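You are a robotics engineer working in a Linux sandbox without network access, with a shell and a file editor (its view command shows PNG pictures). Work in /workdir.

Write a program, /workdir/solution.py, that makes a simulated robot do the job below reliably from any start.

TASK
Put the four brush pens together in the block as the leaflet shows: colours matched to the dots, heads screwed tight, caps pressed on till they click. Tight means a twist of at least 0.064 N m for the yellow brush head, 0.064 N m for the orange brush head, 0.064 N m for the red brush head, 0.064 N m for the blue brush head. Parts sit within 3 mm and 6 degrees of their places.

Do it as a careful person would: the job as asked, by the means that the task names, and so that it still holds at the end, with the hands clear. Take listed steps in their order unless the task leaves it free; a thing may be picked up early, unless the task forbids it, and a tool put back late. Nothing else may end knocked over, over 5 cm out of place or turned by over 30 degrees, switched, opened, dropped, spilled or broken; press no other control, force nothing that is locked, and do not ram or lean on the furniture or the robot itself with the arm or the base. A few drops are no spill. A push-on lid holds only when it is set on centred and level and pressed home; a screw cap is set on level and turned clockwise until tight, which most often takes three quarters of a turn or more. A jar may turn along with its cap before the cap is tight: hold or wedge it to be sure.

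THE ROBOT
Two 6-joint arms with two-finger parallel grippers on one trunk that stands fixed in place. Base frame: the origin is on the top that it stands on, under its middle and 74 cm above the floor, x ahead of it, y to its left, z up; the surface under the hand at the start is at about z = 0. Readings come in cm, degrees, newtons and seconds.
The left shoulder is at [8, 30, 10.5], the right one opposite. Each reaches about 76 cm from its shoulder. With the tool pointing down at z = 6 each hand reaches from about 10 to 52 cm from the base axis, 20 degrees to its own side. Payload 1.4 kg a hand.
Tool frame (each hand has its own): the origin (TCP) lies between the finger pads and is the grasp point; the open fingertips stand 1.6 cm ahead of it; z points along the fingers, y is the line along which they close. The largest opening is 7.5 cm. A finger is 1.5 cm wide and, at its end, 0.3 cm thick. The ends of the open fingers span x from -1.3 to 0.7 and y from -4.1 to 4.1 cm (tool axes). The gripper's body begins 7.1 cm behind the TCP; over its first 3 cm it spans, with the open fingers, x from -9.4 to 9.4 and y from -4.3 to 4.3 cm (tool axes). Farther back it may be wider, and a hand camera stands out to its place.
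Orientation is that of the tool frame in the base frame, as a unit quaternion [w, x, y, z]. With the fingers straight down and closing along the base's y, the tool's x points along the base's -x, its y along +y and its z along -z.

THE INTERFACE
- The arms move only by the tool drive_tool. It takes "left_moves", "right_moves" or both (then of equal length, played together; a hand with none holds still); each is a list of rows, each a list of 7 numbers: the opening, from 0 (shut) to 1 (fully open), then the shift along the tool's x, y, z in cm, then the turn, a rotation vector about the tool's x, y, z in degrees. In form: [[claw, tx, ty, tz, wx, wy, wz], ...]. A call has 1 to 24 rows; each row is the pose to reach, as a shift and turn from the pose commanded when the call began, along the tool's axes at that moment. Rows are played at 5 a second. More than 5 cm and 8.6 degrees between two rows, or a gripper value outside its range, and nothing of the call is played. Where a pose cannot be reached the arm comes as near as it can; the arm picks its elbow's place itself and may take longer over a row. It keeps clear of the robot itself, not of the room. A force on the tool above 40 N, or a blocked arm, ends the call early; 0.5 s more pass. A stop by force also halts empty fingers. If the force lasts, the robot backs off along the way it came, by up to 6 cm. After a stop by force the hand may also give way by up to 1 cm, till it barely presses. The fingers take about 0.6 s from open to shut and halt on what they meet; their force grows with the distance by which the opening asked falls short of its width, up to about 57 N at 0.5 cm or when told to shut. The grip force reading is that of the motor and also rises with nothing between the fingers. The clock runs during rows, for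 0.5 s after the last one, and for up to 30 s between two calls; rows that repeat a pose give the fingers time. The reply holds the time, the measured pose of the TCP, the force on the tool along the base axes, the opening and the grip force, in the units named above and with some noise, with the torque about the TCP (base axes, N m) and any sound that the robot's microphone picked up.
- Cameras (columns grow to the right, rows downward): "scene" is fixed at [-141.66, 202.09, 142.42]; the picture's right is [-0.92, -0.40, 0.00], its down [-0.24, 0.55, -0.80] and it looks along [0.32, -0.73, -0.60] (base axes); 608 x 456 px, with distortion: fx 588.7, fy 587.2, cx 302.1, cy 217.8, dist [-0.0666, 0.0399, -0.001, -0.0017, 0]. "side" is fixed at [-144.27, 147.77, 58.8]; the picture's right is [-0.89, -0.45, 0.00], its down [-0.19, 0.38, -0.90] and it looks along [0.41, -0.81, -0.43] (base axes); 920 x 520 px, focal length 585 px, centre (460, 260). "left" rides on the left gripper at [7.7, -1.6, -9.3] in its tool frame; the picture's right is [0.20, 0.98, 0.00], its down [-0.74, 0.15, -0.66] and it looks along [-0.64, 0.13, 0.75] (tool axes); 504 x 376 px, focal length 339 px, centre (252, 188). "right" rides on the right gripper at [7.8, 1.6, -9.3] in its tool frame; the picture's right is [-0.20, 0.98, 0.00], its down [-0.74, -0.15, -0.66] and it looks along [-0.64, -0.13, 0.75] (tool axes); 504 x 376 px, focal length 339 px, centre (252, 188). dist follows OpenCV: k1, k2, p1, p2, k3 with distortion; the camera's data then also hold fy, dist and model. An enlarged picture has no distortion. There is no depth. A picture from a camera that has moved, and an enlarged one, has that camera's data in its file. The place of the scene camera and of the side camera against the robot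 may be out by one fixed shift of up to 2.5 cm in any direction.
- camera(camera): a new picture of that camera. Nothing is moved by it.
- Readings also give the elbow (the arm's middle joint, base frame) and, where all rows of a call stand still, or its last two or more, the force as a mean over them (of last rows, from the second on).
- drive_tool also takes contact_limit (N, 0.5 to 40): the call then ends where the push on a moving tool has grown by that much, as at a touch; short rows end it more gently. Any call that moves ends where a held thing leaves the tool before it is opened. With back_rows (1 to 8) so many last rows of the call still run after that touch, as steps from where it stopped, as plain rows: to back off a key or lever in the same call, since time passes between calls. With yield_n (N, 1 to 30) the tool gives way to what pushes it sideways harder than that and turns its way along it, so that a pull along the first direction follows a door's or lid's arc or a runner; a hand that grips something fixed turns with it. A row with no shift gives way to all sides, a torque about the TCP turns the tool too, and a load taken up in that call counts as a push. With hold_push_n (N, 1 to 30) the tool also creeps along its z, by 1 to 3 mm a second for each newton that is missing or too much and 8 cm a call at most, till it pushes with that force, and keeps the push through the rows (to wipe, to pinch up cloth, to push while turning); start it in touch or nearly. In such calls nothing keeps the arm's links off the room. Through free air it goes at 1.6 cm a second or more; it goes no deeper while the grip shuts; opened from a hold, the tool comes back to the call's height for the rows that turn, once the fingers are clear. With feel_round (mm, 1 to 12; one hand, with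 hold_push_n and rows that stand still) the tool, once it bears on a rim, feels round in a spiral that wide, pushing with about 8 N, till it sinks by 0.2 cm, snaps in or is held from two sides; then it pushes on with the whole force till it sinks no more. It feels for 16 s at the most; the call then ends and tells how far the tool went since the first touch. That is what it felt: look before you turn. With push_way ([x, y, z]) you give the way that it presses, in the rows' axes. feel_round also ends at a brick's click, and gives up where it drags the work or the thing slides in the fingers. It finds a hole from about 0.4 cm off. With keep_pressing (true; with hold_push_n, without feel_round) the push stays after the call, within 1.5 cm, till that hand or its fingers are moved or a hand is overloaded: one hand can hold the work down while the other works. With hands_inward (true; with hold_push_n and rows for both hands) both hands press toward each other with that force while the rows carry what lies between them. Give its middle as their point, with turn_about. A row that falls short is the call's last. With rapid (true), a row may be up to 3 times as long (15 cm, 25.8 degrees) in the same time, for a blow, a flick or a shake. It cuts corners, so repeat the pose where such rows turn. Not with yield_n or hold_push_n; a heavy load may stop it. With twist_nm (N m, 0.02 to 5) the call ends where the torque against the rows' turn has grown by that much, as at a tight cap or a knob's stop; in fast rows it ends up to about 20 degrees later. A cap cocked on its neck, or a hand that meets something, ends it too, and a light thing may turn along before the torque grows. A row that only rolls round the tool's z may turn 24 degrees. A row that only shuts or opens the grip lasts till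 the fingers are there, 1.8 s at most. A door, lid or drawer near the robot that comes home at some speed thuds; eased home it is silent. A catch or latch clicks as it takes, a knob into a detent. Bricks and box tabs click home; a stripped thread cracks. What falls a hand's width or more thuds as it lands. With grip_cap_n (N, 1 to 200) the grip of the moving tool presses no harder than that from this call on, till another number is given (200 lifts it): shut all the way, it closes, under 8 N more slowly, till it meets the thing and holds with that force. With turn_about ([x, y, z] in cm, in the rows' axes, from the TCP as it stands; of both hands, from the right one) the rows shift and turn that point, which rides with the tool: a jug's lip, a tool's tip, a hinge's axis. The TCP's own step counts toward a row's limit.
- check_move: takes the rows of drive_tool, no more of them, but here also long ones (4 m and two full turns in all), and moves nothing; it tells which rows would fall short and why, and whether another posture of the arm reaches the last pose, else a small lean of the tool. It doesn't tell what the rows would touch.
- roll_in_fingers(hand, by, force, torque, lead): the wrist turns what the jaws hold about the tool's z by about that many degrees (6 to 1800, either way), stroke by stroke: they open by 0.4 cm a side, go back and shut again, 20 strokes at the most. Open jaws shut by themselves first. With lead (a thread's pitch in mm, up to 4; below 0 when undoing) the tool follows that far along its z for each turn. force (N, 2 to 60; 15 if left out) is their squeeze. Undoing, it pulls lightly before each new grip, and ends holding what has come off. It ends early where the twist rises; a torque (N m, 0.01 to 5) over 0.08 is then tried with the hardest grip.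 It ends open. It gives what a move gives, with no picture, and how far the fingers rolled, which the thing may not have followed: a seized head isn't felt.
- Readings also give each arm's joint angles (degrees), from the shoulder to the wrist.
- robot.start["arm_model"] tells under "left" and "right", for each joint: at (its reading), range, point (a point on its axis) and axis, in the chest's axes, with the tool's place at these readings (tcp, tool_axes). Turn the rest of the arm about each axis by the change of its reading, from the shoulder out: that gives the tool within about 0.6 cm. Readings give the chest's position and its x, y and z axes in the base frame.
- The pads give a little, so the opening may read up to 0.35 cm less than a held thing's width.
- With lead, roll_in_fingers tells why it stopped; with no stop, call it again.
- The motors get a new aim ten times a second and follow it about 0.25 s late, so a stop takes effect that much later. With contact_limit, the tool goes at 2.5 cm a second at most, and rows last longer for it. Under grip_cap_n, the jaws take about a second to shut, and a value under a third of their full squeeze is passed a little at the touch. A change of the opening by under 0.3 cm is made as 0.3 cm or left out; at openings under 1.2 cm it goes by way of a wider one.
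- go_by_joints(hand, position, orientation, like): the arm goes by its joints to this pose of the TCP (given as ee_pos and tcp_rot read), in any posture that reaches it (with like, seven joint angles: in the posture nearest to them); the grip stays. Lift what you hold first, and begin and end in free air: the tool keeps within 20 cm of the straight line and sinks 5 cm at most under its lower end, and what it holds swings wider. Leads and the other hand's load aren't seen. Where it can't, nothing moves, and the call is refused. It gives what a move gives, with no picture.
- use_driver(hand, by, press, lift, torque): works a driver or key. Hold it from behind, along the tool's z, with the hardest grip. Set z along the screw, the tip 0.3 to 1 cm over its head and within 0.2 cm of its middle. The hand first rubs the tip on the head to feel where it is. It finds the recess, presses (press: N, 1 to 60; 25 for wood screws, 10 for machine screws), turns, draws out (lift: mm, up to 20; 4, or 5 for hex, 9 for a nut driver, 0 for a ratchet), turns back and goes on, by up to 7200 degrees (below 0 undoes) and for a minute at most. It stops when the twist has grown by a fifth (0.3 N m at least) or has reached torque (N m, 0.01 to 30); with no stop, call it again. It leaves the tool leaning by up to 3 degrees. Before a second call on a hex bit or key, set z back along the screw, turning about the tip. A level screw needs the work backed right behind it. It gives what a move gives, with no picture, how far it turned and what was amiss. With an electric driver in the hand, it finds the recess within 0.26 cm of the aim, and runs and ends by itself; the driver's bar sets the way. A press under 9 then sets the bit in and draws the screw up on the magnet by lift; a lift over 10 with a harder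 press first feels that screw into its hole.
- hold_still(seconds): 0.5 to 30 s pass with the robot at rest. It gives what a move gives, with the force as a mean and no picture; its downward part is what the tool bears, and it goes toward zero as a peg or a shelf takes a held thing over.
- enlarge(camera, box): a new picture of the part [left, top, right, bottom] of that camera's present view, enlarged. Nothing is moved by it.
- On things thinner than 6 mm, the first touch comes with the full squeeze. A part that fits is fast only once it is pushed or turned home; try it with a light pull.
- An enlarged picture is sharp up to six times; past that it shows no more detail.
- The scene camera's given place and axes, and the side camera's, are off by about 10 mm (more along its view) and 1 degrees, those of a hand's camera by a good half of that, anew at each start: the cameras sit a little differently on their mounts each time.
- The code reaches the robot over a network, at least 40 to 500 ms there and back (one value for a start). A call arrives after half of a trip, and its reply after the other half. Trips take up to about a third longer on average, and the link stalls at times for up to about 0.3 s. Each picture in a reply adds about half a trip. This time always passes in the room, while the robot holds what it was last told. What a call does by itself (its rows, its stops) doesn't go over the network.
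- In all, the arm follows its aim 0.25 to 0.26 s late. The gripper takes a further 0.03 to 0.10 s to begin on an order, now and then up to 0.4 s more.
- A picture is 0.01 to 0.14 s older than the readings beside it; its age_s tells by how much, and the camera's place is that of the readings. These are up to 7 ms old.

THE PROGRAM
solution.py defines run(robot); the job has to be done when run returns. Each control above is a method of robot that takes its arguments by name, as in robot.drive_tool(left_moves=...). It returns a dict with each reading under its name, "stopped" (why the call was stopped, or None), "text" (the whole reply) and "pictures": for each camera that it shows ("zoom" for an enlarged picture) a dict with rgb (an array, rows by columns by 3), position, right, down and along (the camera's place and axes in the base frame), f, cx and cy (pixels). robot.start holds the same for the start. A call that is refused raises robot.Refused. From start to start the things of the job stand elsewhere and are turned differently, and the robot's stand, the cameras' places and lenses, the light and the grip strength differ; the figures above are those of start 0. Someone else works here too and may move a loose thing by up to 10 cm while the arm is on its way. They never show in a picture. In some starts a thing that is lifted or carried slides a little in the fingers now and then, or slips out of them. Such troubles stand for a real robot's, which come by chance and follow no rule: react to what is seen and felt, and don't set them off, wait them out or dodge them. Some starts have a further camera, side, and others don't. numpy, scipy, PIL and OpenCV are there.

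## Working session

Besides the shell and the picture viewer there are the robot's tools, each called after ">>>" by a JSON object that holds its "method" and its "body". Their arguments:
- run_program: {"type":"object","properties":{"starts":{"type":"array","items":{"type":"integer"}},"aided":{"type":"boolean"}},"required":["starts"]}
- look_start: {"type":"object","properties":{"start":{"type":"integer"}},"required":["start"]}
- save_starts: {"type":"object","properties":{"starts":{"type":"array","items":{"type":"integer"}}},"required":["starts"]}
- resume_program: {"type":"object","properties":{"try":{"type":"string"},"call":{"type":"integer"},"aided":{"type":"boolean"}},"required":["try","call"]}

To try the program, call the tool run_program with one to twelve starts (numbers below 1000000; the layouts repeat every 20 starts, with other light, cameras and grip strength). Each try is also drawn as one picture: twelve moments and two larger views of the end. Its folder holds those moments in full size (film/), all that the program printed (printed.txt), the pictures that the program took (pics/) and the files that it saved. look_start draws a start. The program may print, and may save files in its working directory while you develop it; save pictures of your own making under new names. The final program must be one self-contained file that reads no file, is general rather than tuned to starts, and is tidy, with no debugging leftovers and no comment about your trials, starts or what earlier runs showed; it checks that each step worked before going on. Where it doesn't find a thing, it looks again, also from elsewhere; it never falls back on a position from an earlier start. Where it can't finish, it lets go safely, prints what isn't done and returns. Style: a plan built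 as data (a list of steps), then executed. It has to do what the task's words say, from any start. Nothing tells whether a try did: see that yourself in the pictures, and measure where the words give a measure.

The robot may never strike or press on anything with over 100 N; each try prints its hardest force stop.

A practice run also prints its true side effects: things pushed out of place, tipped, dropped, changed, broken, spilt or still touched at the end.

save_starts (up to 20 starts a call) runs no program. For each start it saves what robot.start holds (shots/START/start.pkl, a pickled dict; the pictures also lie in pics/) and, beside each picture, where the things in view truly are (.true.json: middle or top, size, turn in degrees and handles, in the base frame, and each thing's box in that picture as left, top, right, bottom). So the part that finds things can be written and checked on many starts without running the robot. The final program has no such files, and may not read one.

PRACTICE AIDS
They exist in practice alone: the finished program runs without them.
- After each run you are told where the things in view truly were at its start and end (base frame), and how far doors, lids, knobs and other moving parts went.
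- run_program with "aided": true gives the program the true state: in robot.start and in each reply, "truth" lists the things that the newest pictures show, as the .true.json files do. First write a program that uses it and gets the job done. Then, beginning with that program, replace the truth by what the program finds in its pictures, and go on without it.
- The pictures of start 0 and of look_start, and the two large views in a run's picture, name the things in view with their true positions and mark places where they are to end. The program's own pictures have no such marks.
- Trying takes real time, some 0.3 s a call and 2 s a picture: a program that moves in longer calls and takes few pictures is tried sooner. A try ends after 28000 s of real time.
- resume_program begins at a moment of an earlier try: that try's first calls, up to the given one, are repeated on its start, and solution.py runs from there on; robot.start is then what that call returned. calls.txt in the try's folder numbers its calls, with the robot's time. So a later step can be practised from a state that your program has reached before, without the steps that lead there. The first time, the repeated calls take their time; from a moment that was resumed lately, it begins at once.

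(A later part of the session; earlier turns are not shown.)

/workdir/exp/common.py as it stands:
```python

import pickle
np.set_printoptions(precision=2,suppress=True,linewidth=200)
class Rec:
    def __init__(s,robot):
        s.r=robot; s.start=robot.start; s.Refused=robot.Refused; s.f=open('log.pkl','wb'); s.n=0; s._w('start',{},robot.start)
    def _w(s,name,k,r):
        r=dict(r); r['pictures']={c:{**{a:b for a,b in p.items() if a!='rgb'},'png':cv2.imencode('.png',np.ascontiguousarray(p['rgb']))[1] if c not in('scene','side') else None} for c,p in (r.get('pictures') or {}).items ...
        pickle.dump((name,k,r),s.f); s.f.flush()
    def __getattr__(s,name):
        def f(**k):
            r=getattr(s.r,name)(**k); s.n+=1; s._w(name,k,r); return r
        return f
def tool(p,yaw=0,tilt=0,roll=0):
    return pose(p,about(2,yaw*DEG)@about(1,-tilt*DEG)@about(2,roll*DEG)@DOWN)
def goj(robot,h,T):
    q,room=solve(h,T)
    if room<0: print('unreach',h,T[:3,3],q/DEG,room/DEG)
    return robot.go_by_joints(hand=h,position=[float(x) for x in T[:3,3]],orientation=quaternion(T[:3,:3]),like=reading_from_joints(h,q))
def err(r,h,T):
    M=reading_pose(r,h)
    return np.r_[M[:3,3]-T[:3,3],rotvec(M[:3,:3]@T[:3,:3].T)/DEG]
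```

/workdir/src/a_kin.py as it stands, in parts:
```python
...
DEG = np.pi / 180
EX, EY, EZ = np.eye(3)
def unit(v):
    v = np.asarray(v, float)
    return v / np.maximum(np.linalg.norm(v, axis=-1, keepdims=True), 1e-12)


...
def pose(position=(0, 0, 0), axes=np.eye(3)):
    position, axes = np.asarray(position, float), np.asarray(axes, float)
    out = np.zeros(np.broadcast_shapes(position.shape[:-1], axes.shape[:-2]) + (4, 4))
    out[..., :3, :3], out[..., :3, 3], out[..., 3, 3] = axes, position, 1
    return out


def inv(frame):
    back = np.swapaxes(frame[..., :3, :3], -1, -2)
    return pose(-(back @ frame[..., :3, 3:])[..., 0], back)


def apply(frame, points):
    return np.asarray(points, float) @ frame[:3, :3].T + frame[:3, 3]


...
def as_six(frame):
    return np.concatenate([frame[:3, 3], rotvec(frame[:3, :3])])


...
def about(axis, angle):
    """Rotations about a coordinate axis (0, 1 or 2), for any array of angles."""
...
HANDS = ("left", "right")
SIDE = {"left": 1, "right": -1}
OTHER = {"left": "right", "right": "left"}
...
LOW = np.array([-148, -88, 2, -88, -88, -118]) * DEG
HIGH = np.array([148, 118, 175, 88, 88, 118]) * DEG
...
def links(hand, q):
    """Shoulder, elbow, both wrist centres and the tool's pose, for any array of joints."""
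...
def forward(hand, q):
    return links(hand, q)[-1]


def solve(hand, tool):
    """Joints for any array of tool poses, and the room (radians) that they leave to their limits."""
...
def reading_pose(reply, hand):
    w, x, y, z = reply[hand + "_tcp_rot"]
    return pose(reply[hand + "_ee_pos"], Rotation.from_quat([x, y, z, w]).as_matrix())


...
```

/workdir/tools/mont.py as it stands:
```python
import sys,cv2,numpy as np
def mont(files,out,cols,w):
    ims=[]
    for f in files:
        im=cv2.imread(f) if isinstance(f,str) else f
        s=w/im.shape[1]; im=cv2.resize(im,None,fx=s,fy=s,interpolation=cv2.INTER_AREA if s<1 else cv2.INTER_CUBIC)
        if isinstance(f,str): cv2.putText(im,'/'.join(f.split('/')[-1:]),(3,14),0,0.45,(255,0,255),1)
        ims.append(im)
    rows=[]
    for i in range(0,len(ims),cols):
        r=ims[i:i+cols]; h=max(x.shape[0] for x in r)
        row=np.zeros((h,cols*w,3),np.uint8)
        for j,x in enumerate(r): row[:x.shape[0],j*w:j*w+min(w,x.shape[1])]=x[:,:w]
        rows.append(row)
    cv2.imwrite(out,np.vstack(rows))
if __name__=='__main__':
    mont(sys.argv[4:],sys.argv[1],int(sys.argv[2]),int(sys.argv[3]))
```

>>> {"method": "run_program", "body": {"starts": [0]}}

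```text
start 0: the program ran to its end; ended at 29 s after 35 calls; force stops 0; side effects: none; picture: runs/005_start0/film.png
truly, at the start (base frame, cm): yellow pen barrel middle [36.9, 28.2, 5.6], turned -85.0 degrees; yellow ink cartridge middle [41.7, -27.2, 5.9], turned -85.0 degrees; orange pen barrel middle [37.8, 17.8, 5.6], turned -85.0 degrees; orange ink cartridge middle [42.6, -37.6, 5.9], turned -85.0 degrees; red pen barrel middle [36.4, 33.4, 5.6], turned -85.0 degrees; red ink cartridge middle [41.2, -22.0, 5.9], turned -85.0 degrees; blue pen barrel middle [37.3, 23.0, 5.6], turned -85.0 degrees; blue ink cartridge middle [42.1, -32.4, 5.9], turned -85.0 degrees; yellow brush head middle [31.6, 19.6, 1.9], turned -14.0 degrees; yellow brush cap middle [28.3, -34.1, 1.9], turned 177.0 degrees; orange brush head middle [31.0, 24.0, 1.9], turned 86.0 degrees; orange brush cap middle [25.1, -28.7, 1.9], turned 86.0 degrees; red brush head middle [20.4, -7.2, 1.9], turned 129.0 degrees; blue brush head middle [27.6, 29.2, 1.9], turned -126.0 degrees; blue brush cap middle [21.3, -36.9, 1.9], turned 65.0 degrees; pen block middle [31.5, -2.8, 2.9], turned -85.0 degrees
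truly, at the end (base frame, cm): yellow pen barrel middle [36.9, 28.2, 5.6], turned -85.0 degrees; yellow ink cartridge middle [41.7, -27.2, 5.9], turned -85.0 degrees; orange pen barrel middle [37.8, 17.8, 5.6], turned -85.0 degrees; orange ink cartridge middle [42.6, -37.6, 5.9], turned -85.0 degrees; red pen barrel middle [36.4, 33.4, 5.6], turned -85.0 degrees; red ink cartridge middle [41.2, -22.0, 5.9], turned -85.0 degrees; blue pen barrel middle [37.3, 23.0, 5.6], turned -85.0 degrees; blue ink cartridge middle [42.1, -32.4, 5.9], turned -85.0 degrees; yellow brush head middle [31.6, 19.6, 1.9], turned -14.0 degrees; yellow brush cap middle [28.3, -34.1, 1.9], turned 177.0 degrees; orange brush head middle [31.0, 24.0, 1.9], turned 86.0 degrees; orange brush cap middle [25.1, -28.7, 1.9], turned 86.0 degrees; red brush head middle [20.4, -7.2, 1.9], turned 129.0 degrees; red brush cap middle [37.7, 7.7, 1.9], turned -34.0 degrees; blue brush head middle [27.6, 29.2, 1.9], turned -126.0 degrees; blue brush cap middle [21.3, -36.9, 1.9], turned 65.0 degrees
6  0.07] [1.3, -0.5, 0.3] 12.5 14.4
[0, -0.1, 0] [-0.13  0.14 -0.17  0.22  0.69 -0.09] [ 0.22  0.19  0.03  0.47 -0.36 -0.01] [0.2, -1.2, -0.8] 13.4 14.9
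[0, -0.1, 0] [-0.13  0.11 -0.16  0.24  0.68 -0.2 ] [ 0.22  0.28  0.04  0.46 -0.36 -0.18] [0.9, -0.2, 0.3] 14.2 15.4
[0, -0.1, 0] [-0.15  0.08 -0.17  0.29  0.64 -0.44] [ 0.13  0.26  0.05  0.46 -0.46 -0.36] [0.6, -0.8, -0.4] 15.0 15.9
[0, -0.1, 0] [-0.19  0.06 -0.15  0.31  0.6  -0.58] [ 0.13  0.25  0.06  0.46 -0.57 -0.44] [0.2, 1.0, 0.0] 15.9 16.4
[0, -0.1, 0] [-0.18  0.08 -0.19  0.31  0.6  -0.58] [ 0.14  0.24  0.07  0.45 -0.57 -0.52] [1.4, 0.6, 0.1] 16.7 16.9
[0, -0.1, 0] [-0.22  0.04 -0.2   0.31  0.6  -0.58] [ 0.04  0.23  0.08  0.35 -0.57 -0.4 ] [2.4, -0.8, 0.8] 17.5 17.7
[0, -0.1, 0] [-0.18  0.08 -0.19  0.31  0.6  -0.58] [ 0.15  0.21  0.1   0.34 -0.57 -0.47] [0.1, 0.1, -0.4] 18.4 18.3
[0, -0.1, 0] [-0.23  0.05 -0.19  0.27  0.73 -0.73] [ 0.05  0.2   0.11  0.34 -0.58 -0.45] [0.3, 0.1, 0.4] 19.2 19.0
[0, 0, 0.2] [-0.25  0.07 -0.03  0.21  0.66 -0.57] [ 0.04  0.08 -0.09  0.56 -0.57 -0.34] [-0.2, 1.6, 0.6] 20.0 19.6
[0, 0, 0.2] [-0.18  0.16 -0.01  0.12  0.58 -0.36] [ 0.23 -0.03  0.01  0.57 -0.56 -0.33] [0.5, 0.5, 0.3] 20.9 20.2
[0, 0, 0.2] [-0.24  0.17  0.08  0.12  0.58 -0.36] [ 0.21 -0.15 -0.09  0.79 -0.56 -0.32] [0.4, -0.8, 1.7] 21.7 20.8
[0, 0, 0.2] [-0.24  0.13  0.07  0.12  0.58 -0.36] [ 0.1  -0.08 -0.18  0.71 -0.55 -0.31] [0.0, -0.3, 0.8] 22.6 21.3
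[0, 0, -0.2] [-0.15  0.03 -0.06  0.1   0.44 -0.49] [ 0.11  0.05  0.01  0.19 -0.56 -0.32] [0.4, 0.7, -0.3] 23.4 22.1
[0, 0, -0.2] [-0.06 -0.04 -0.19 -0.04  0.37 -0.51] [ 0.13  0.27  0.21 -0.13 -0.56 -0.33] [1.1, 0.2, -0.9] 24.2 22.9
[0, 0, -0.2] [ 0.04 -0.11 -0.23 -0.11  0.28 -0.39] [ 0.14  0.28  0.31 -0.54 -0.57 -0.34] [0.2, -0.1, -0.9] 25.1 23.6
[0, 0, -0.2] [ 0.11 -0.1  -0.19 -0.29  0.11 -0.4 ] [ 0.25  0.2   0.31 -0.76 -0.58 -0.35] [0.1, -0.7, -1.0] 25.9 24.0
[0, 0, -0.2] [ 0.14 -0.14 -0.18 -0.29  0.11 -0.4 ] [ 0.27  0.41  0.22 -0.68 -0.58 -0.36] [0.3, 0.0, -0.9] 26.7 24.6
[0, 0, -0.2] [ 0.08 -0.11 -0.18 -0.29  0.11 -0.4 ] [ 0.18  0.22  0.33 -0.7  -0.59 -0.37] [0.4, 0.4, -0.2] 27.6 25.2
[0, 0, -0.2] [ 0.17 -0.16 -0.14 -0.36 -0.01 -0.32] [ 0.19  0.32  0.24 -0.72 -0.6  -0.39] [0.3, -0.3, -0.9] 28.4 25.7
[0, 0, -0.2] [ 0.2  -0.13 -0.13 -0.36 -0.01 -0.32] [ 0.31  0.33  0.16 -0.74 -0.6  -0.4 ] [0.5, 0.1, -1.4] 29.2 26.7
left hand would fall short: row 2 (row 2: the arm is stretched; short by 7.5 cm and 0.0 degrees; no clear posture reaches the last pose from here)
```

```bash
cd /workdir && head -60 runs/005_start0/printed.txt | cut -c1-400; ls runs/005_start0 runs/005_start0/pics | head -30; cat runs/005_start0/calls.txt | head -6; df -h /workdir | tail -1
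```

```text
/workdir/runs/005_start0
t: 0.8
left_ee_pos: [40.28, 29.64, 14.93]
left_tcp_rot: [0.015, -0.005, 1.0, -0.004]
left_wrist_force: [-2.2, -0.9, -0.9]
left_wrist_torque: [-0.02, 0.0, 0.0]
left_grip_width: 7.5
left_gripper_force: 0.0
left_joint angles: [0.2, 25.0, 0.0, 68.0, 85.2, 89.5, 0.8]
left_elbow: [19.2, 29.9, 34.39]
right_ee_pos: [40.19, -29.68, 15.03]
right_tcp_rot: [0.013, 0.005, 1.0, 0.004]
right_wrist_force: [-2.9, 0.7, -0.6]
right_wrist_torque: [0.01, 0.01, 0.02]
right_grip_width: 7.5
right_gripper_force: 0.1
right_joint angles: [0.2, 25.1, 0.0, 67.8, 85.6, 89.5, 0.8]
right_elbow: [19.2, -29.91, 34.42]
left joints allow a turn about the tool's z of: [120.0, -120.0]
right joints allow a turn about the tool's z of: [120.0, -120.0]
chest position: [0.01, 0.01, 10.5]
chest axes: [[1.0, 0.0, 0.0], [0.0, 1.0, 0.0], [0.0, 0.0, 1.0]] ['stopped', 'text', 't', 'left_ee_pos', 'left_tcp_rot', 'left_wrist_force', 'left_wrist_torque', 'left_grip_width', 'left_gripper_force', 'left_joint angles', 'left_elbow', 'right_ee_pos', 'right_tcp_rot', 'right_wrist_force', 'right_wrist_torque', 'right_grip_width', 'right_gripper_force', 'right_joint angles', 'right_elbow', "left j
[-0.55 -0.19  0.   -0.51  1.74  0.53] 2.0 2.3089332580566406
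[-0.52  0.19  0.02  0.52  1.74 -0.65] 3.2 3.8557987213134766
t: 3.2
left_ee_pos: [29.86, 29.83, 16.0]
left_tcp_rot: [0.081, -0.005, 0.997, -0.004]
left_wrist_force: [0.3, -1.5, 0.3]
left_wrist_torque: [-0.01, 0.07, 0.01]
left_grip_width: 7.5
left_gripper_force: 0.0
left_joint angles: [0.0, -5.7, 0.0, 101.2, 75.3, 89.6, 0.7]
left_elbow: [5.42, 30.01, 36.79]
right_ee_pos: [29.48, -29.81, 16.02]
right_tcp_rot: [0.072, 0.006, 0.997, 0.004]
right_wrist_force: [1.9, -0.4, 0.4]
right_wrist_torque: [0.02, 0.01, -0.02]
right_grip_width: 7.5
right_gripper_force: 0.1
right_joint angles: [0.1, -5.6, 0.0, 101.1, 76.2, 89.7, 0.7]
right_elbow: [5.41, -30.0, 36.81]
chest position: [0.01, 0.01, 10.5]
chest axes: [[1.0, -0.0001, 0.0], [0.0001, 1.0, 0.0], [0.0, 0.0, 1.0]]
[-0.43  0.31 -0.2   0.87  1.4  -0.64] 4.6 5.674083948135376
taken 6.598717451095581
[0, 0, 0] [-0.2   0.08 -0.09  0.32  0.63 -0.55] [ 0.13  0.25 -0.14  0.66 -0.57 -0.54] [1.8, -1.6, 0.0] 5.9 7.3
[0, 0.1, 0] [-0.19  0.09 -0.14  0.29  0.64 -0.44] [ 0.13  0.26 -0.05  0.56 -0.46 -0.36] [2.0, -0.9, 1.3] 6.7 8.5
[0, 0.1, 0] [-0.26  0.02 -0.14  0.29  0.64 -0.44] [-0.08  0.28 -0.06  0.56 -0.36 -0.18] [0.6, -1.6, 1.4] 7.5 9.5
[0, 0.1, 0] [-0.2   0.03 -0.11  0.24  0.68 -0.2 ] [ 0.02  0.29 -0.07  0.57 -0.26 -0.01] [0.4, -0.5, -0.1] 8.4 10.5
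[0, 0.1, 0] [-0.17  0.07 -0.14  0.3   0.69  0.08] [ 0.11  0.29 -0.08  0.57 -0.26  0.17] [0.5, -0.6, 0.5] 9.2 11.5
[0, 0.1, 0] [-0.19  0.08 -0.15  0.27  0.7   0.18] [ 0.01  0.3  -0.09  0.47 -0.15  0.25] [0.8, -1.6, 0.9] 10.0 12.4
[0, 0.1, 0] [-0.2   0.09 -0.19  0.29  0.85  0.31] [-0.    0.21  0.    0.47 -0.05  0.43] [1.0, -0.9, 0.0] 10.9 13.2
[0, -0.1, 0] [-0.13  0.15 -0.18  0.22  0.73  0.39] [ 0.21  0.3   0.01  0.47 -0.15  0.25] [0.1, -0.3, -0.3] 11.7 13.7
[0, -0.1, 0] [-0.14  0.14 -0.18  0.27  0.7   0.18] [ 0.21  0.19  0.02  0.47 -0.26  0.07] [1.3, -0.5, 0.3] 12.5 14.4
[0, -0.1, 0] [-0.13  0.14 -0.17  0.22  0.69 -0.09] [ 0.22  0.19  0.03  0.47 -0.36 -0.01] [0.2, -1.2, -0.8] 13.4 14.9
[0, -0.1, 0] [-0.13  0.11 -0.16  0.24  0.68 -0.2 ] [ 0.22  0.28  0.04  0.46 -0.36 -0.18] [0.9, -0.2, 0.3] 14.2 15.4
[0, -0.1, 0] [-0.15  0.08 -0.17  0.29  0.64 -0.44] [ 0.13  0.26  0.05  0.46 -0.46 -0.36] [0.6, -0.8, -0.4] 15.0 15.9
[0, -0.1, 0] [-0.19  0.06 -0.15  0.31  0.6  -0.58] [ 0.13  0.25  0.06  0.46 -0.57 -0.44] [0.2, 1.0, 0.0] 15.9 16.4
[0, -0.1, 0] [-0.18  0.08 -0.19  0.31  0.6  -0.58] [ 0.14  0.24  0.07  0.45 -0.57 -0.52] [1.4, 0.6, 0.1] 16.7 16.9
[0, -0.1, 0] [-0.22  0.04 -0.2   0.31  0.6  -0.58] [ 0.04  0.23  0.08  0.35 -0.57 -0.4 ] [2.4, -0.8, 0.8] 17.5 17.7
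runs/005_start0:
calls.txt
film
film.png
log.pkl
pics
printed.txt
solution.py

runs/005_start0/pics:
000_left.json
000_left.png
000_right.json
000_right.png
000_scene.json
000_scene.png
000_side.json
000_side.png
005_left.json
005_left.png
1 0.8 s drive_tool
2 2.0 s go_by_joints
3 3.2 s go_by_joints
4 4.6 s go_by_joints
5 5.0 s camera
6 5.9 s drive_tool
/dev/vda        252G  1.5G   80G   2% /
```

```bash
cd /workdir && cat >> exp/common.py <<'E'
def cam_of(p):
    R=np.stack([p['right'],p['down'],p['along']],1); u,_,v=np.linalg.svd(R)
    return pose(p['position'],u@v)
def proj(p,X):
    c=apply(inv(cam_of(p)),X); return c[...,:2]/c[...,2:]*p['f']+[p['cx'],p['cy']]
E
cat > exp/e2.py <<'E'
def run(robot):
    robot=Rec(robot)
    r=robot.drive_tool(left_moves=[[1,0,0,-2,0,0,0]],right_moves=[[1,0,0,-2,0,0,0]])
    for h,s in SIDE.items():
        T=tool([30,s*30,18],0,20); r=goj(robot,h,T)
    side=robot.start['pictures']['side']
    P=np.array([42,35,28.]); v=unit(side['position']-P)
    def shot(T,mid):
        u=proj(side,apply(T,mid)); w=65
        robot.enlarge(camera='side',box=[int(u[0]-w*1.3),int(u[1]-w*.85),int(u[0]+w*1.3),int(u[1]+w*.85)])
    z=unit(EX-v*v[0])
    for R in (np.stack([np.cross(v,z),v,z],1),np.stack([v,np.cross(z,v),z],1)):
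        T=pose(P,R); goj(robot,'left',T)
        for g in (1,0.27):
            r=robot.drive_tool(left_moves=[[g,0,0,0,0,0,0]]*3); print(r['left_grip_width']); shot(T,[0,0,-8])
    P=np.array([32,50,28.]); v=unit(side['position']-P); x=unit(-EZ+v*v[2])
    T=pose(P,np.stack([x,np.cross(v,x),v],1)); goj(robot,'left',T)
    for g in (0.27,1):
        robot.drive_tool(left_moves=[[g,0,0,0,0,0,0]]*3); shot(T,[0,0,-8])
    for g in (1,.7,.5,.27,0):
        r=robot.drive_tool(left_moves=[[g,0,0,0,0,0,0]]*3); print(r['left_grip_width']); robot.camera(camera='left')
E
cat src/a_kin.py exp/common.py exp/e2.py > solution.py
```

```text
(no output)
```

>>> {"method": "run_program", "body": {"starts": [1]}}

```text
start 1: the program crashed; ended at 12 s after 14 calls; force stops 0; side effects: none; picture: runs/006_start1/film.png
truly, at the start (base frame, cm): yellow pen barrel middle [46.1, 29.6, 5.6], turned -94.0 degrees; yellow ink cartridge middle [42.5, -25.9, 5.9], turned -94.0 degrees; orange pen barrel middle [45.4, 19.2, 5.6], turned -94.0 degrees; orange ink cartridge middle [41.8, -36.3, 5.9], turned -94.0 degrees; red pen barrel middle [46.4, 34.8, 5.6], turned -94.0 degrees; red ink cartridge middle [42.8, -20.7, 5.9], turned -94.0 degrees; blue pen barrel middle [45.7, 24.4, 5.6], turned -94.0 degrees; blue ink cartridge middle [42.1, -31.1, 5.9], turned -94.0 degrees; yellow brush head middle [39.8, 30.4, 1.9], turned 151.0 degrees; yellow brush cap middle [21.9, -28.7, 1.9], turned 156.0 degrees; orange brush head middle [25.9, 19.9, 1.9], turned 24.0 degrees; orange brush cap middle [28.4, -34.2, 1.9], turned 153.0 degrees; red brush head middle [38.8, 36.5, 1.9], turned 157.0 degrees; red brush cap middle [22.2, -0.9, 1.9], turned -9.0 degrees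; blue brush head middle [29.7, 3.0, 1.9], turned 93.0 degrees; blue brush cap middle [23.4, -37.1, 1.9], turned -123.0 degrees
truly, at the end (base frame, cm): yellow pen barrel middle [46.1, 29.6, 5.6], turned -94.0 degrees; yellow ink cartridge middle [42.5, -25.9, 5.9], turned -94.0 degrees; orange pen barrel middle [45.4, 19.2, 5.6], turned -94.0 degrees; orange ink cartridge middle [41.8, -36.3, 5.9], turned -94.0 degrees; red pen barrel middle [46.4, 34.8, 5.6], turned -94.0 degrees; red ink cartridge middle [42.8, -20.7, 5.9], turned -94.0 degrees; blue pen barrel middle [45.7, 24.4, 5.6], turned -94.0 degrees; blue ink cartridge middle [42.1, -31.1, 5.9], turned -94.0 degrees; yellow brush head middle [39.8, 30.4, 1.9], turned 151.0 degrees; yellow brush cap middle [21.9, -28.7, 1.9], turned 156.0 degrees; orange brush head middle [25.9, 19.9, 1.9], turned 24.0 degrees; orange brush cap middle [28.4, -34.2, 1.9], turned 153.0 degrees; red brush head middle [38.8, 36.5, 1.9], turned 157.0 degrees; red brush cap middle [22.2, -0.9, 1.9], turned -9.0 degrees; blue brush head middle [29.7, 3.0, 1.9], turned 93.0 degrees; blue brush cap middle [23.4, -37.1, 1.9], turned -123.0 degrees
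7.5
2.07
7.5
2.0
unreach left [32. 50. 28.] [   5.33   10.93  134.06 -137.15   71.36  -81.73] -49.14822352781991
Traceback (most recent call last):
  File "solution.py", line 195, in run
    T=pose(P,np.stack([x,np.cross(v,x),v],1)); goj(robot,'left',T)
                                               ~~~^^^^^^^^^^^^^^^^
  File "solution.py", line 170, in goj
    return robot.go_by_joints(hand=h,position=[float(x) for x in T[:3,3]],orientation=quaternion(T[:3,:3]),like=reading_from_joints(h,q))
           ~~~~~~~~~~~~~~~~~~^^^^^^^^^^^^^^^^^^^^^^^^^^^^^^^^^^^^^^^^^^^^^^^^^^^^^^^^^^^^^^^^^^^^^^^^^^^^^^^^^^^^^^^^^^^^^^^^^^^^^^^^^^^^
  File "solution.py", line 163, in f
    r=getattr(s.r,name)(**k); s.n+=1; s._w(name,k,r); return r
Refused: it found no way there; nothing moved
```

```bash
cd /workdir && cat > tools/lib.py <<'E'
import sys,pickle,glob,os,json
sys.path.insert(0,'/workdir/tools')
from mont import mont
exec(open('/workdir/src/a_kin.py').read())
exec(open('/workdir/exp/common.py').read())
def load(run):
    p=glob.glob(f'/workdir/runs/{int(run):03d}_*')[0]
    L=[]
    with open(p+'/log.pkl','rb') as f:
        while True:
            try: L.append(pickle.load(f))
            except Exception: break
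    return L
def rgb_of(p):
    if 'rgb' not in p: p['rgb']=cv2.imdecode(p['png'],1)
    return p['rgb']
E
cat > /tmp/t.py <<'E'
exec(open('/workdir/tools/lib.py').read())
L=load(6); ims=[]
for n,k,r in L:
    if 'left_ee_pos' in r: T=reading_pose(r,'left')
    if n=='enlarge':
        p=r['pictures']['zoom']; im=rgb_of(p)[:,:,::-1].copy()
        ax=0 if len(ims)<2 else 1
        s=24
        zz,aa=np.meshgrid(np.arange(-30*s,8*s)/s,np.arange(-15*s,15*s)/s)
        X=np.zeros(zz.shape+(3,)); X[...,2]=zz; X[...,ax]=aa
        u=proj(p,apply(T,X)).astype(np.float32)
        o=cv2.remap(im,u[...,0],u[...,1],cv2.INTER_CUBIC)
        o=(255*(o/255.)**0.6).astype(np.uint8)
        for z in range(-30,8,2):
            for a in range(-14,15,2): cv2.circle(o,((z+30)*s,(a+15)*s),2 if z%10 or a%10 else 4,(0,0,255),-1)
        ims.append(o)
mont(ims,'/workdir/view/a.png',2,912)
E
python3 /tmp/t.py
```

```text
(no output)
```

View /workdir/view/a.png

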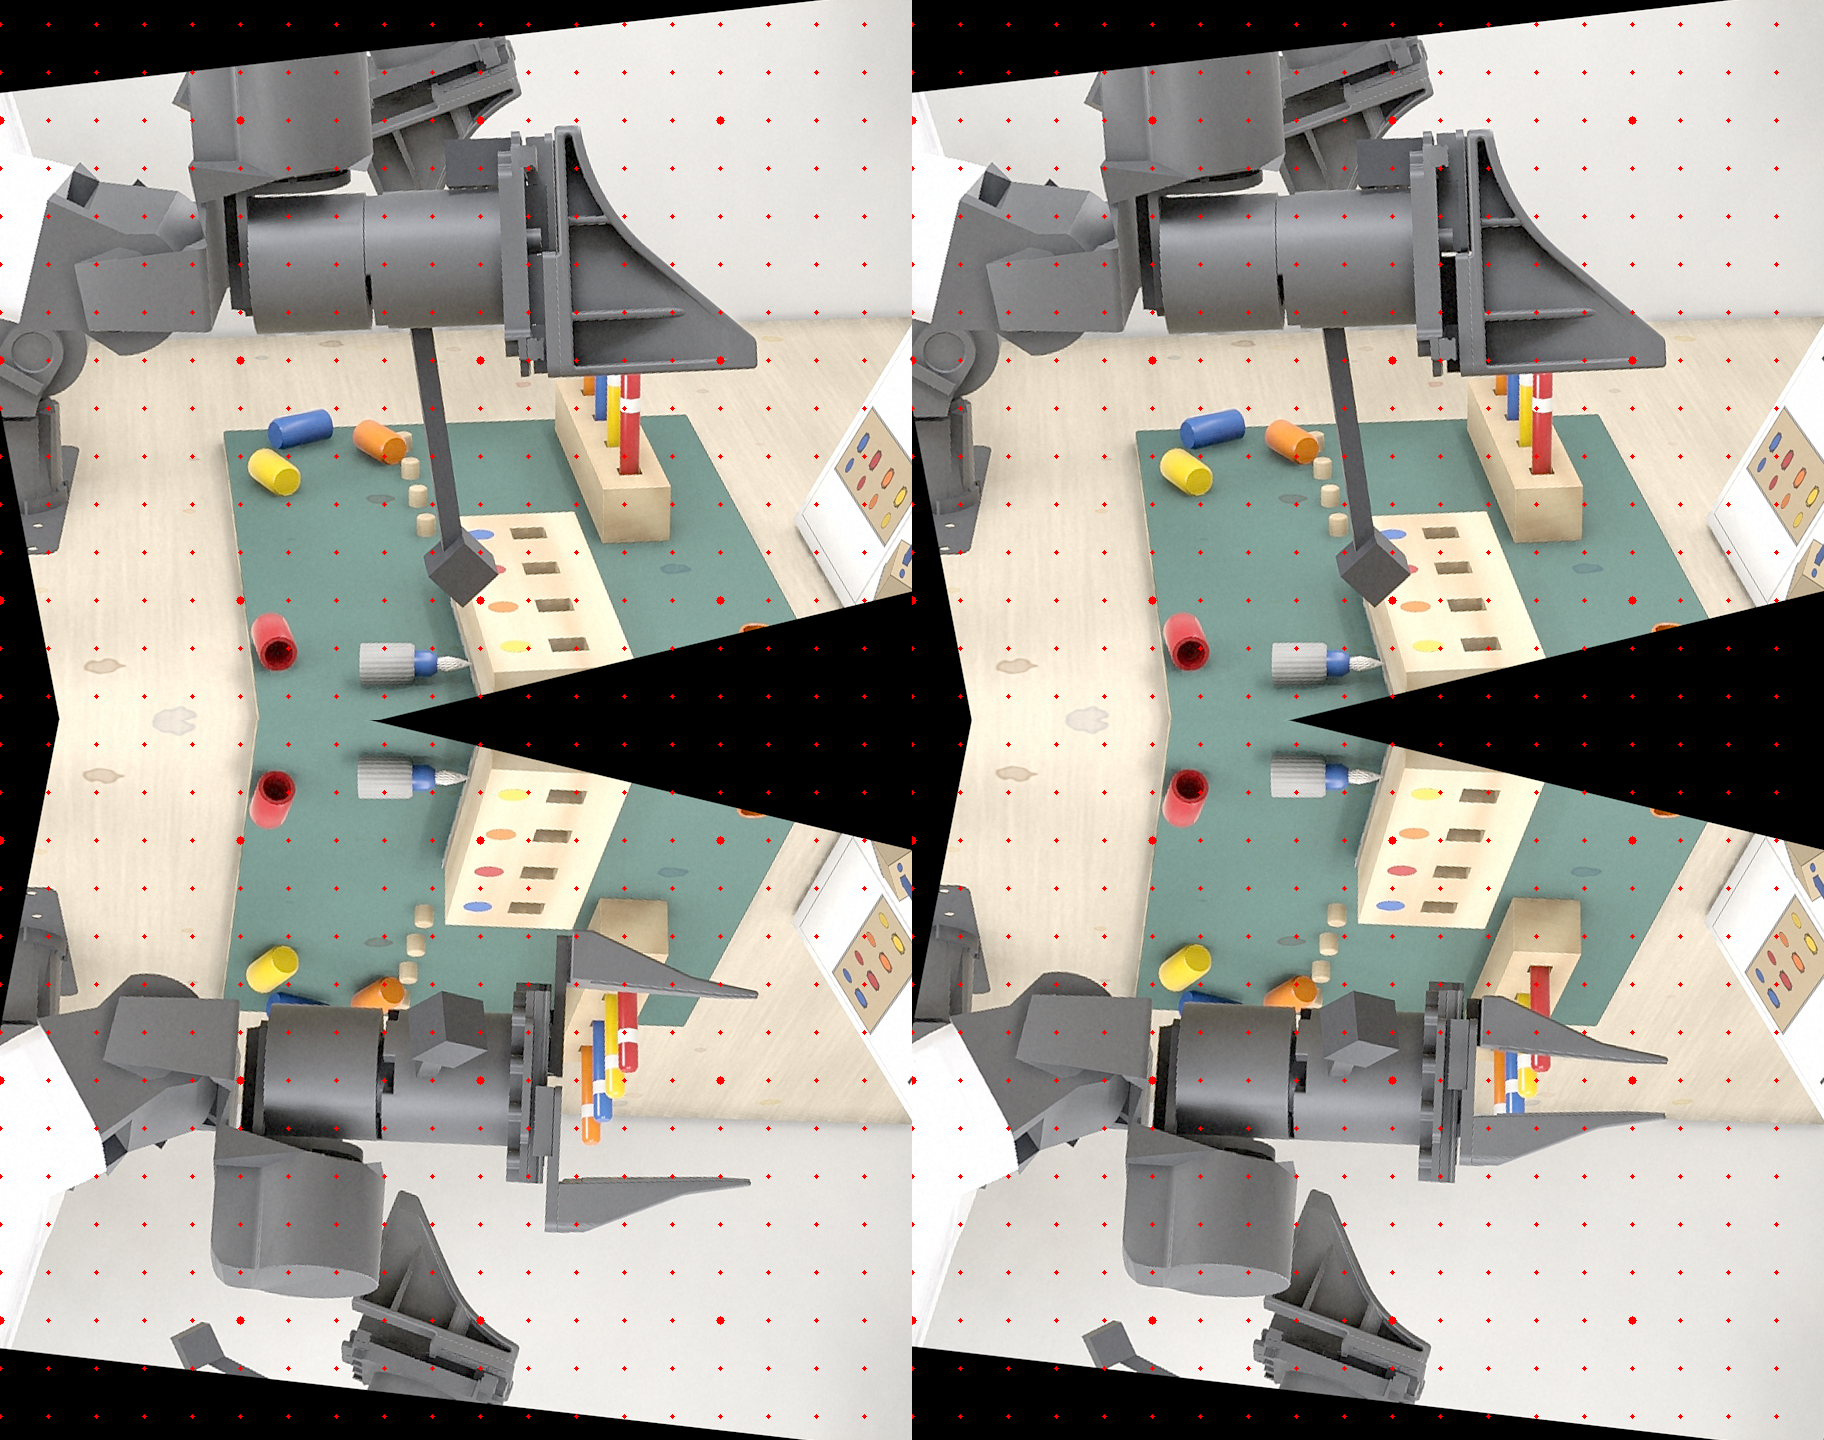

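```bash
cd /workdir && cat > src/b_space.py <<'E'


# --------------------------------------------------------------- free space
# An arm is a set of balls; the bench is a list of boxes and cylinders.

MAX_OPEN = 7.5
FINGER_BALLS = np.array([  # tool x, tool z, radius
    (0.35, 1.38, 0.2), (-0.55, 1.38, 0.2), (0.33, 0.7, 0.22), (-1.15, 0.7, 0.22), (0.3, 0.0, 0.26),
    (-1.8, 0.0, 0.26), (0.25, -0.9, 0.32), (-1.2, -0.9, 0.32), (-2.6, -0.9, 0.32), (0.15, -2.0, 0.42),
    (-1.7, -2.0, 0.42), (-3.5, -2.0, 0.42), (-0.1, -3.3, 0.65), (-2.2, -3.3, 0.65), (-4.4, -3.3, 0.65),
    (-0.35, -4.8, 0.95), (-2.8, -4.8, 0.95), (-5.3, -4.8, 0.95), (-0.5, -6.2, 1.15), (-3.0, -6.2, 1.15),
    (-5.6, -6.2, 1.15), (-8.4, -6.4, 1.15)])
BODY_BALLS = np.array(  # tool x, y, z, radius
    [(x, y, -8.1, 1.15) for x in (-8.4, -6.4, -4.4, -2.4, -0.5) for y in (-3.2, 0.0, 3.2) if y or x in (-8.4, -0.5)]
    + [(-4.4, 0.0, z, 3.2) for z in (-11.0, -14.0, -17.5)] + [(-8.2, 0.0, -10.3, 1.5)])
CAMERA_BALLS = np.array([(8.7, -1.8, -10.7, 1.8), (6.0, -1.3, -11.4, 0.8), (4.0, -1.0, -11.7, 0.8),
                         (2.0, -0.7, -12.0, 0.8), (0.0, -0.3, -12.2, 0.8)])
N_FINGER = 2 * len(FINGER_BALLS)


def hand_balls(hand, width, load=None):
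    """Balls of the hand in the tool's frame: fingers first, then body, camera and load."""
    x, z, r = FINGER_BALLS.T
    fingers = [np.stack([x, s * (width / 2 + r), z, r], 1) for s in (1, -1)]
    camera = CAMERA_BALLS * [1, SIDE[hand], 1, 1]
    return np.vstack(fingers + [BODY_BALLS, camera] + ([] if load is None else [load]))


def arm_balls(hand, q, local, tool=None):
    """Centres (n, k, 3) and radii (k) of the hand's balls and the links' for joints (n, 6)."""
    shoulder, elbow, wrist, knuckle, read = links(hand, q)
    tool = read if tool is None else tool
    on_hand = np.einsum("nij,kj->nki", tool[:, :3, :3], local[:, :3]) + tool[:, None, :3, 3]
    motor = (about(2, q[:, 0]) @ about(1, q[:, 1:4].sum(1) - np.pi))[:, :, 0]
    crook = elbow + 6.0 * (about(2, q[:, 0]) @ about(1, q[:, 1:3].sum(1) - np.pi / 2))[:, :, 2]
    centres = [knuckle + 5.6 * motor, (wrist + knuckle) / 2, wrist]
    centres += [wrist + t * (crook - wrist) for t in (0.2, 0.4, 0.6, 0.8)]
    centres += [elbow + t * (shoulder - elbow) for t in (0.0, 0.25, 0.5)]
    radii = [4.0, 3.6, 4.0, 3.6, 3.6, 3.8, 4.2, 5.5, 4.8, 4.5]
    return np.concatenate([on_hand, np.stack(centres, 1)], 1), np.concatenate([local[:, 3], radii])


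class Solid:
    """A box (three half sizes) or a cylinder along z (radius, half length) about its frame."""

    def __init__(self, frame, half):
        self.centre, self.axes, self.half = frame[:3, 3], frame[:3, :3], np.asarray(half, float)
        self.extent = np.abs(self.axes) @ self.half[[0, -2, -1]]

    def distance(self, points):
        local = np.abs((points - self.centre) @ self.axes)
        if len(self.half) == 2:
            local = np.stack([np.hypot(local[..., 0], local[..., 1]), local[..., 2]], -1)
        over = local - self.half
        return np.linalg.norm(np.maximum(over, 0), axis=-1) + np.minimum(over.max(-1), 0)

    def blocks(self, eye, points, grow=0.0):
        """Whether its bounding box lies between the eye and each point."""
        start, way = (eye - self.centre) @ self.axes, (points - eye) @ self.axes
        way = np.where(np.abs(way) < 1e-9, 1e-9, way)
        half = self.half[[0, -2, -1]] + grow
        a, b = (-half - start) / way, (half - start) / way
        near, far = np.minimum(a, b).max(-1), np.maximum(a, b).min(-1)
        return (near < far) & (far > 0) & (near < 1)


def gaps(centres, radii, solids, far=5.0):
    """The free distance of each ball from the table top and the solids, up to far."""
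    points = centres.reshape(-1, 3)
    size = np.broadcast_to(radii, centres.shape[:-1]).ravel()
    gap = np.minimum(points[:, 2] - size, far)
    for solid in solids:
        near = np.flatnonzero(np.abs(points[:, 1] - solid.centre[1]) < solid.extent[1] + size + gap)
        reach = (size + gap)[near, None]
        near = near[(np.abs(points[near] - solid.centre) < solid.extent + reach).all(1)]
        gap[near] = np.minimum(gap[near], solid.distance(points[near]) - size[near])
    return gap.reshape(centres.shape[:-1])


def ball_gaps(centres, radii, others, other_radii):
    """The least distance between each set of balls and one other set."""
    squares = (centres ** 2).sum(-1)[..., None] + (others ** 2).sum(-1) - 2 * centres @ others.T
    return (np.sqrt(np.maximum(squares, 0)) - radii[:, None] - other_radii).min((-1, -2))


def balls_block(eye, points, centres, radii):
    """Whether any ball lies on the line of sight from an eye to each point."""
    way = points - eye
    to_ball = centres - np.asarray(eye)[..., None, :]
    t = np.clip((to_ball * way[:, None]).sum(-1) / (way ** 2).sum(-1)[:, None], 0, 1)
    return (np.linalg.norm(to_ball - t[..., None] * way[:, None], axis=-1) < radii).any(1)


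def joint_line(a, b, step=2.0 * DEG):
    count = int(np.ceil(np.abs(b - a).max() / step)) + 1
    return a + np.linspace(0, 1, max(count, 2))[:, None] * (b - a)


def find_path(start, goal, free, rng, tries=400):
    """Corner points of a free path in joint space (two growing trees), or None."""
    def clear(a, b):
        line = joint_line(a, b)
        return free(line[::5]).all() and free(line).all()

    if clear(start, goal):
        return [start, goal]
    spread = np.array([25, 25, 25, 35, 30, 30]) * DEG
    raised = (start + goal) / 2 - np.array([0, 15, 0, 10, 0, 0]) * DEG
    samples = np.clip(raised + rng.normal(size=(tries, 6)) * spread * rng.uniform(0.2, 1.5, (tries, 1)),
                      LOW + 6 * DEG, HIGH - 6 * DEG)
    samples = samples[(samples[:, 2] > 40 * DEG) & free(samples)]
    samples = samples[np.argsort(np.linalg.norm(samples - start, axis=1) + np.linalg.norm(samples - goal, axis=1))]
    trees = ([[start]], [[goal]])
    for sample in samples[:150]:
        grown = []
        for tree in trees:
            nearest = sorted(tree[1:], key=lambda path: np.abs(path[-1] - sample).max())[:2]
            grown.append(next((path + [sample] for path in tree[:1] + nearest if clear(path[-1], sample)), None))
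            if grown[-1]:
                tree.append(grown[-1])
        if all(grown):
            return grown[0] + grown[1][-2::-1]
    return None
E
cat >> exp/common.py <<'E'
def truth_board(r):
    t={x['name']:x for x in r['truth']}
    A=[];B=[]
    for c,yb,yc in (('orange',20,-35.6),('blue',25.2,-30.4),('yellow',30.4,-25.2),('red',35.6,-20)):
        for k,y in ((' pen barrel',yb),(' ink cartridge',yc)):
            if c+k in t: A.append(8+1j*y); B.append(complex(*t[c+k]['centre'][:2]))
    A=np.array(A);B=np.array(B); a=np.angle(((B-B.mean())*(A-A.mean()).conj()).sum()); o=B.mean()-A.mean()*np.exp(1j*a)
    return pose([o.real,o.imag,0],about(2,a))
E
cat > exp/e3.py <<'E'
def run(robot):
    robot=Rec(robot); rng=np.random.default_rng(1)
    B=truth_board(robot.start)
    solids=[Solid(B@pose([0,0,2.5]),[15,41,2.5]),Solid(B@pose([8,28,5.5]),[2.5,11,5.5]),Solid(B@pose([8,-28,5.5]),[2.5,11,5.5]),Solid(B@pose([28,0,13]),[10,30,14]),Solid(pose([-3,0,35]),[7,35]),Solid(pose([0,-80,35]),[100,15,100])]+[Solid(pose([6,y,7]),[7,8]) for y in(-30,30)]
    X={h:inv(reading_pose(robot.start,h))@cam_of(robot.start['pictures'][h]) for h in HANDS}
    r=robot.drive_tool(left_moves=[[1,0,0,-3,0,0,0]],right_moves=[[1,0,0,-3,0,0,0]])
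    cmd={};Q={}
    for h,s in SIDE.items():
        cmd[h]=tool([26,s*40,20],s*25,25); goj(robot,h,cmd[h]); Q[h]=solve(h,cmd[h])[0]
    def free(h,q,m=1.5):
        c,rad=arm_balls(h,q,hand_balls(h,7.5)); o,orad=arm_balls(OTHER[h],Q[OTHER[h]][None],hand_balls(OTHER[h],7.5))
        return (gaps(c,rad,solids).min(1)>m)&(ball_gaps(c,rad,o[0],orad)>3)
    def go(h,q):
        path=find_path(Q[h],q,lambda x:free(h,x),rng)
        if path is None: print('nopath'); return False
        Ts=forward(h,np.vstack([joint_line(a,b,.5*DEG) for a,b in zip(path,path[1:])]))
        keep=[Ts[0]]
        for T in Ts:
            d=as_six(inv(keep[-1])@T)
            if np.linalg.norm(d[:3])>3.5 or np.linalg.norm(d[3:])>7*DEG: keep.append(T)
        keep=keep[1:]+[Ts[-1]]*3
        for i in range(0,len(keep),24):
            rows=[[1,*map(float,as_six(inv(cmd[h])@T)/[1,1,1,DEG,DEG,DEG])] for T in keep[i:i+24]]
            r=robot.drive_tool(**{h+'_moves':rows}); cmd[h]=keep[i:i+24][-1]
            if r['stopped']: print('stopped',r['stopped'])
        Q[h]=q; e=err(r,h,cmd[h])
        if abs(e[:3]).max()>.6 or abs(e[3:]).max()>2: print(h,q/DEG,e); goj(robot,h,cmd[h])
        return True
    for h,s in SIDE.items():
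        home=Q[h]
        for i in range(22):
            n=3000
            aim=apply(B,[[0,s*2,4],[0,-s*2,4],[5,s*27,3]][i%3])
            el=rng.uniform(25,88,n)*DEG; az=rng.uniform(-np.pi,np.pi,n); d=rng.uniform(17,32,n)
            R=about(2,az)@about(1,np.pi/2+el)@about(2,rng.uniform(-np.pi,np.pi,n))
            C=pose(aim-d[:,None]*R[:,:,2],R@about(0,-10*DEG))
            q,room=solve(h,C@inv(X[h])); q=q[(room>4*DEG)&(abs(q[:,4])<75*DEG)]; q=q[free(h,q,2.5)]
            if len(q) and go(h,q[0]): robot.camera(camera=h)
        go(h,home)
E
cat src/a_kin.py src/b_space.py exp/common.py exp/e3.py > solution.py
```

```text
(no output)
```

>>> {"method": "run_program", "body": {"starts": [0,1,7], "aided": true}}

```text
start 0: the program ran to its end; ended at 207 s after 103 calls; force stops 0; side effects: none; picture: runs/007_start0/film.png
truly, at the start (base frame, cm): yellow pen barrel middle [36.9, 28.2, 5.6], turned -85.0 degrees; yellow ink cartridge middle [41.7, -27.2, 5.9], turned -85.0 degrees; orange pen barrel middle [37.8, 17.8, 5.6], turned -85.0 degrees; orange ink cartridge middle [42.6, -37.6, 5.9], turned -85.0 degrees; red pen barrel middle [36.4, 33.4, 5.6], turned -85.0 degrees; red ink cartridge middle [41.2, -22.0, 5.9], turned -85.0 degrees; blue pen barrel middle [37.3, 23.0, 5.6], turned -85.0 degrees; blue ink cartridge middle [42.1, -32.4, 5.9], turned -85.0 degrees; yellow brush head middle [31.6, 19.6, 1.9], turned -14.0 degrees; yellow brush cap middle [28.3, -34.1, 1.9], turned 177.0 degrees; orange brush head middle [31.0, 24.0, 1.9], turned 86.0 degrees; orange brush cap middle [25.1, -28.7, 1.9], turned 86.0 degrees; red brush head middle [20.4, -7.2, 1.9], turned 129.0 degrees; blue brush head middle [27.6, 29.2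, 1.9], turned -126.0 degrees; blue brush cap middle [21.3, -36.9, 1.9], turned 65.0 degrees; pen block middle [31.5, -2.8, 2.9], turned -85.0 degrees
truly, at the end (base frame, cm): yellow pen barrel middle [36.9, 28.2, 5.6], turned -85.0 degrees; yellow ink cartridge middle [41.7, -27.2, 5.9], turned -85.0 degrees; orange pen barrel middle [37.8, 17.8, 5.6], turned -85.0 degrees; orange ink cartridge middle [42.6, -37.6, 5.9], turned -85.0 degrees; red pen barrel middle [36.4, 33.4, 5.6], turned -85.0 degrees; red ink cartridge middle [41.2, -22.0, 5.9], turned -85.0 degrees; blue pen barrel middle [37.3, 23.0, 5.6], turned -85.0 degrees; blue ink cartridge middle [42.1, -32.4, 5.9], turned -85.0 degrees; yellow brush head middle [31.6, 19.6, 1.9], turned -14.0 degrees; yellow brush cap middle [28.3, -34.1, 1.9], turned 177.0 degrees; orange brush head middle [31.0, 24.0, 1.9], turned 86.0 degrees; orange brush cap middle [25.1, -28.7, 1.9], turned 86.0 degrees; red brush head middle [20.4, -7.2, 1.9], turned 129.0 degrees; red brush cap middle [37.7, 7.7, 1.9], turned -34.0 degrees; blue brush head middle [27.6, 29.2, 1.9], turned -126.0 degrees; blue brush cap middle [21.3, -36.9, 1.9], turned 65.0 degrees

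start 1: the program ran to its end; ended at 228 s after 107 calls; force stops 0; side effects: none; picture: runs/007_start1/film.png
truly, at the start (base frame, cm): yellow pen barrel middle [46.1, 29.6, 5.6], turned -94.0 degrees; yellow ink cartridge middle [42.5, -25.9, 5.9], turned -94.0 degrees; orange pen barrel middle [45.4, 19.2, 5.6], turned -94.0 degrees; orange ink cartridge middle [41.8, -36.3, 5.9], turned -94.0 degrees; red pen barrel middle [46.4, 34.8, 5.6], turned -94.0 degrees; red ink cartridge middle [42.8, -20.7, 5.9], turned -94.0 degrees; blue pen barrel middle [45.7, 24.4, 5.6], turned -94.0 degrees; blue ink cartridge middle [42.1, -31.1, 5.9], turned -94.0 degrees; yellow brush head middle [39.8, 30.4, 1.9], turned 151.0 degrees; yellow brush cap middle [21.9, -28.7, 1.9], turned 156.0 degrees; orange brush head middle [25.9, 19.9, 1.9], turned 24.0 degrees; orange brush cap middle [28.4, -34.2, 1.9], turned 153.0 degrees; red brush head middle [38.8, 36.5, 1.9], turned 157.0 degrees; red brush cap middle [22.2, -0.9, 1.9], turned -9.0 degrees; blue brush head middle [29.7, 3.0, 1.9], turned 93.0 degrees; blue brush cap middle [23.4, -37.1, 1.9], turned -123.0 degrees
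truly, at the end (base frame, cm): yellow pen barrel middle [46.1, 29.6, 5.6], turned -94.0 degrees; yellow ink cartridge middle [42.5, -25.9, 5.9], turned -94.0 degrees; orange pen barrel middle [45.4, 19.2, 5.6], turned -94.0 degrees; orange ink cartridge middle [41.8, -36.3, 5.9], turned -94.0 degrees; red pen barrel middle [46.4, 34.8, 5.6], turned -94.0 degrees; red ink cartridge middle [42.8, -20.7, 5.9], turned -94.0 degrees; blue pen barrel middle [45.7, 24.4, 5.6], turned -94.0 degrees; blue ink cartridge middle [42.1, -31.1, 5.9], turned -94.0 degrees; yellow brush head middle [39.8, 30.4, 1.9], turned 151.0 degrees; yellow brush cap middle [21.9, -28.7, 1.9], turned 156.0 degrees; orange brush head middle [25.9, 19.9, 1.9], turned 24.0 degrees; orange brush cap middle [28.4, -34.2, 1.9], turned 153.0 degrees; red brush head middle [38.8, 36.5, 1.9], turned 157.0 degrees; red brush cap middle [22.2, -0.9, 1.9], turned -9.0 degrees; blue brush head middle [29.7, 3.0, 1.9], turned 93.0 degrees; blue brush cap middle [23.4, -37.1, 1.9], turned -123.0 degrees

start 7: the program ran to its end; ended at 262 s after 109 calls; force stops 0; side effects: none; picture: runs/007_start7/film.png
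truly, at the start (base frame, cm): yellow pen barrel middle [44.5, 42.0, 5.6], turned -94.0 degrees; yellow ink cartridge middle [40.2, -13.4, 5.9], turned -94.0 degrees; orange pen barrel middle [43.7, 31.6, 5.6], turned -94.0 degrees; orange ink cartridge middle [39.4, -23.8, 5.9], turned -94.0 degrees; red pen barrel middle [44.9, 47.2, 5.6], turned -94.0 degrees; red ink cartridge middle [40.6, -8.2, 5.9], turned -94.0 degrees; blue pen barrel middle [44.1, 36.8, 5.6], turned -94.0 degrees; blue ink cartridge middle [39.8, -18.6, 5.9], turned -94.0 degrees; yellow brush head middle [34.3, 52.7, 1.9], turned 56.0 degrees; yellow brush cap middle [26.2, -21.4, 1.9], turned -67.0 degrees; orange brush head middle [44.6, 60.0, 1.0], turned 77.0 degrees; orange brush cap middle [23.7, -14.9, 1.9], turned -49.0 degrees; red brush head middle [50.9, 35.1, 1.9], turned 55.0 degrees; red brush cap middle [43.9, -11.7, 1.9], turned 154.0 degrees; blue brush head middle [31.7, 27.2, 1.9], turned 49.0 degrees; blue brush cap middle [20.8, -22.6, 1.9], turned 11.0 degrees
truly, at the end (base frame, cm): yellow pen barrel middle [44.5, 42.0, 5.6], turned -94.0 degrees; yellow ink cartridge middle [40.2, -13.4, 5.9], turned -94.0 degrees; orange pen barrel middle [43.7, 31.6, 5.6], turned -94.0 degrees; orange ink cartridge middle [39.4, -23.8, 5.9], turned -94.0 degrees; red pen barrel middle [44.9, 47.2, 5.6], turned -94.0 degrees; red ink cartridge middle [40.6, -8.2, 5.9], turned -94.0 degrees; blue pen barrel middle [44.1, 36.8, 5.6], turned -94.0 degrees; blue ink cartridge middle [39.8, -18.6, 5.9], turned -94.0 degrees; yellow brush head middle [34.3, 52.7, 1.9], turned 56.0 degrees; yellow brush cap middle [26.2, -21.4, 1.9], turned -67.0 degrees; orange brush head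 middle [44.6, 60.0, 1.0], turned 77.0 degrees; orange brush cap middle [23.7, -14.9, 1.9], turned -49.0 degrees; red brush head middle [50.9, 35.1, 1.9], turned 55.0 degrees; red brush cap middle [43.9, -11.7, 1.9], turned 154.0 degrees; blue brush head middle [31.7, 27.2, 1.9], turned 49.0 degrees; blue brush cap middle [20.8, -22.6, 1.9], turned 11.0 degrees
```

```bash
cd /workdir && sed -i "s/def load(run):/def load(run,start='*'):/; s#{int(run):03d}_\*#{int(run):03d}_start{start}#" tools/lib.py && python3 tools/mont.py view/a.png 5 380 $(ls runs/007_start0/pics/*.png | grep -v 000_ | head -20)
```

```text
(no output)
```

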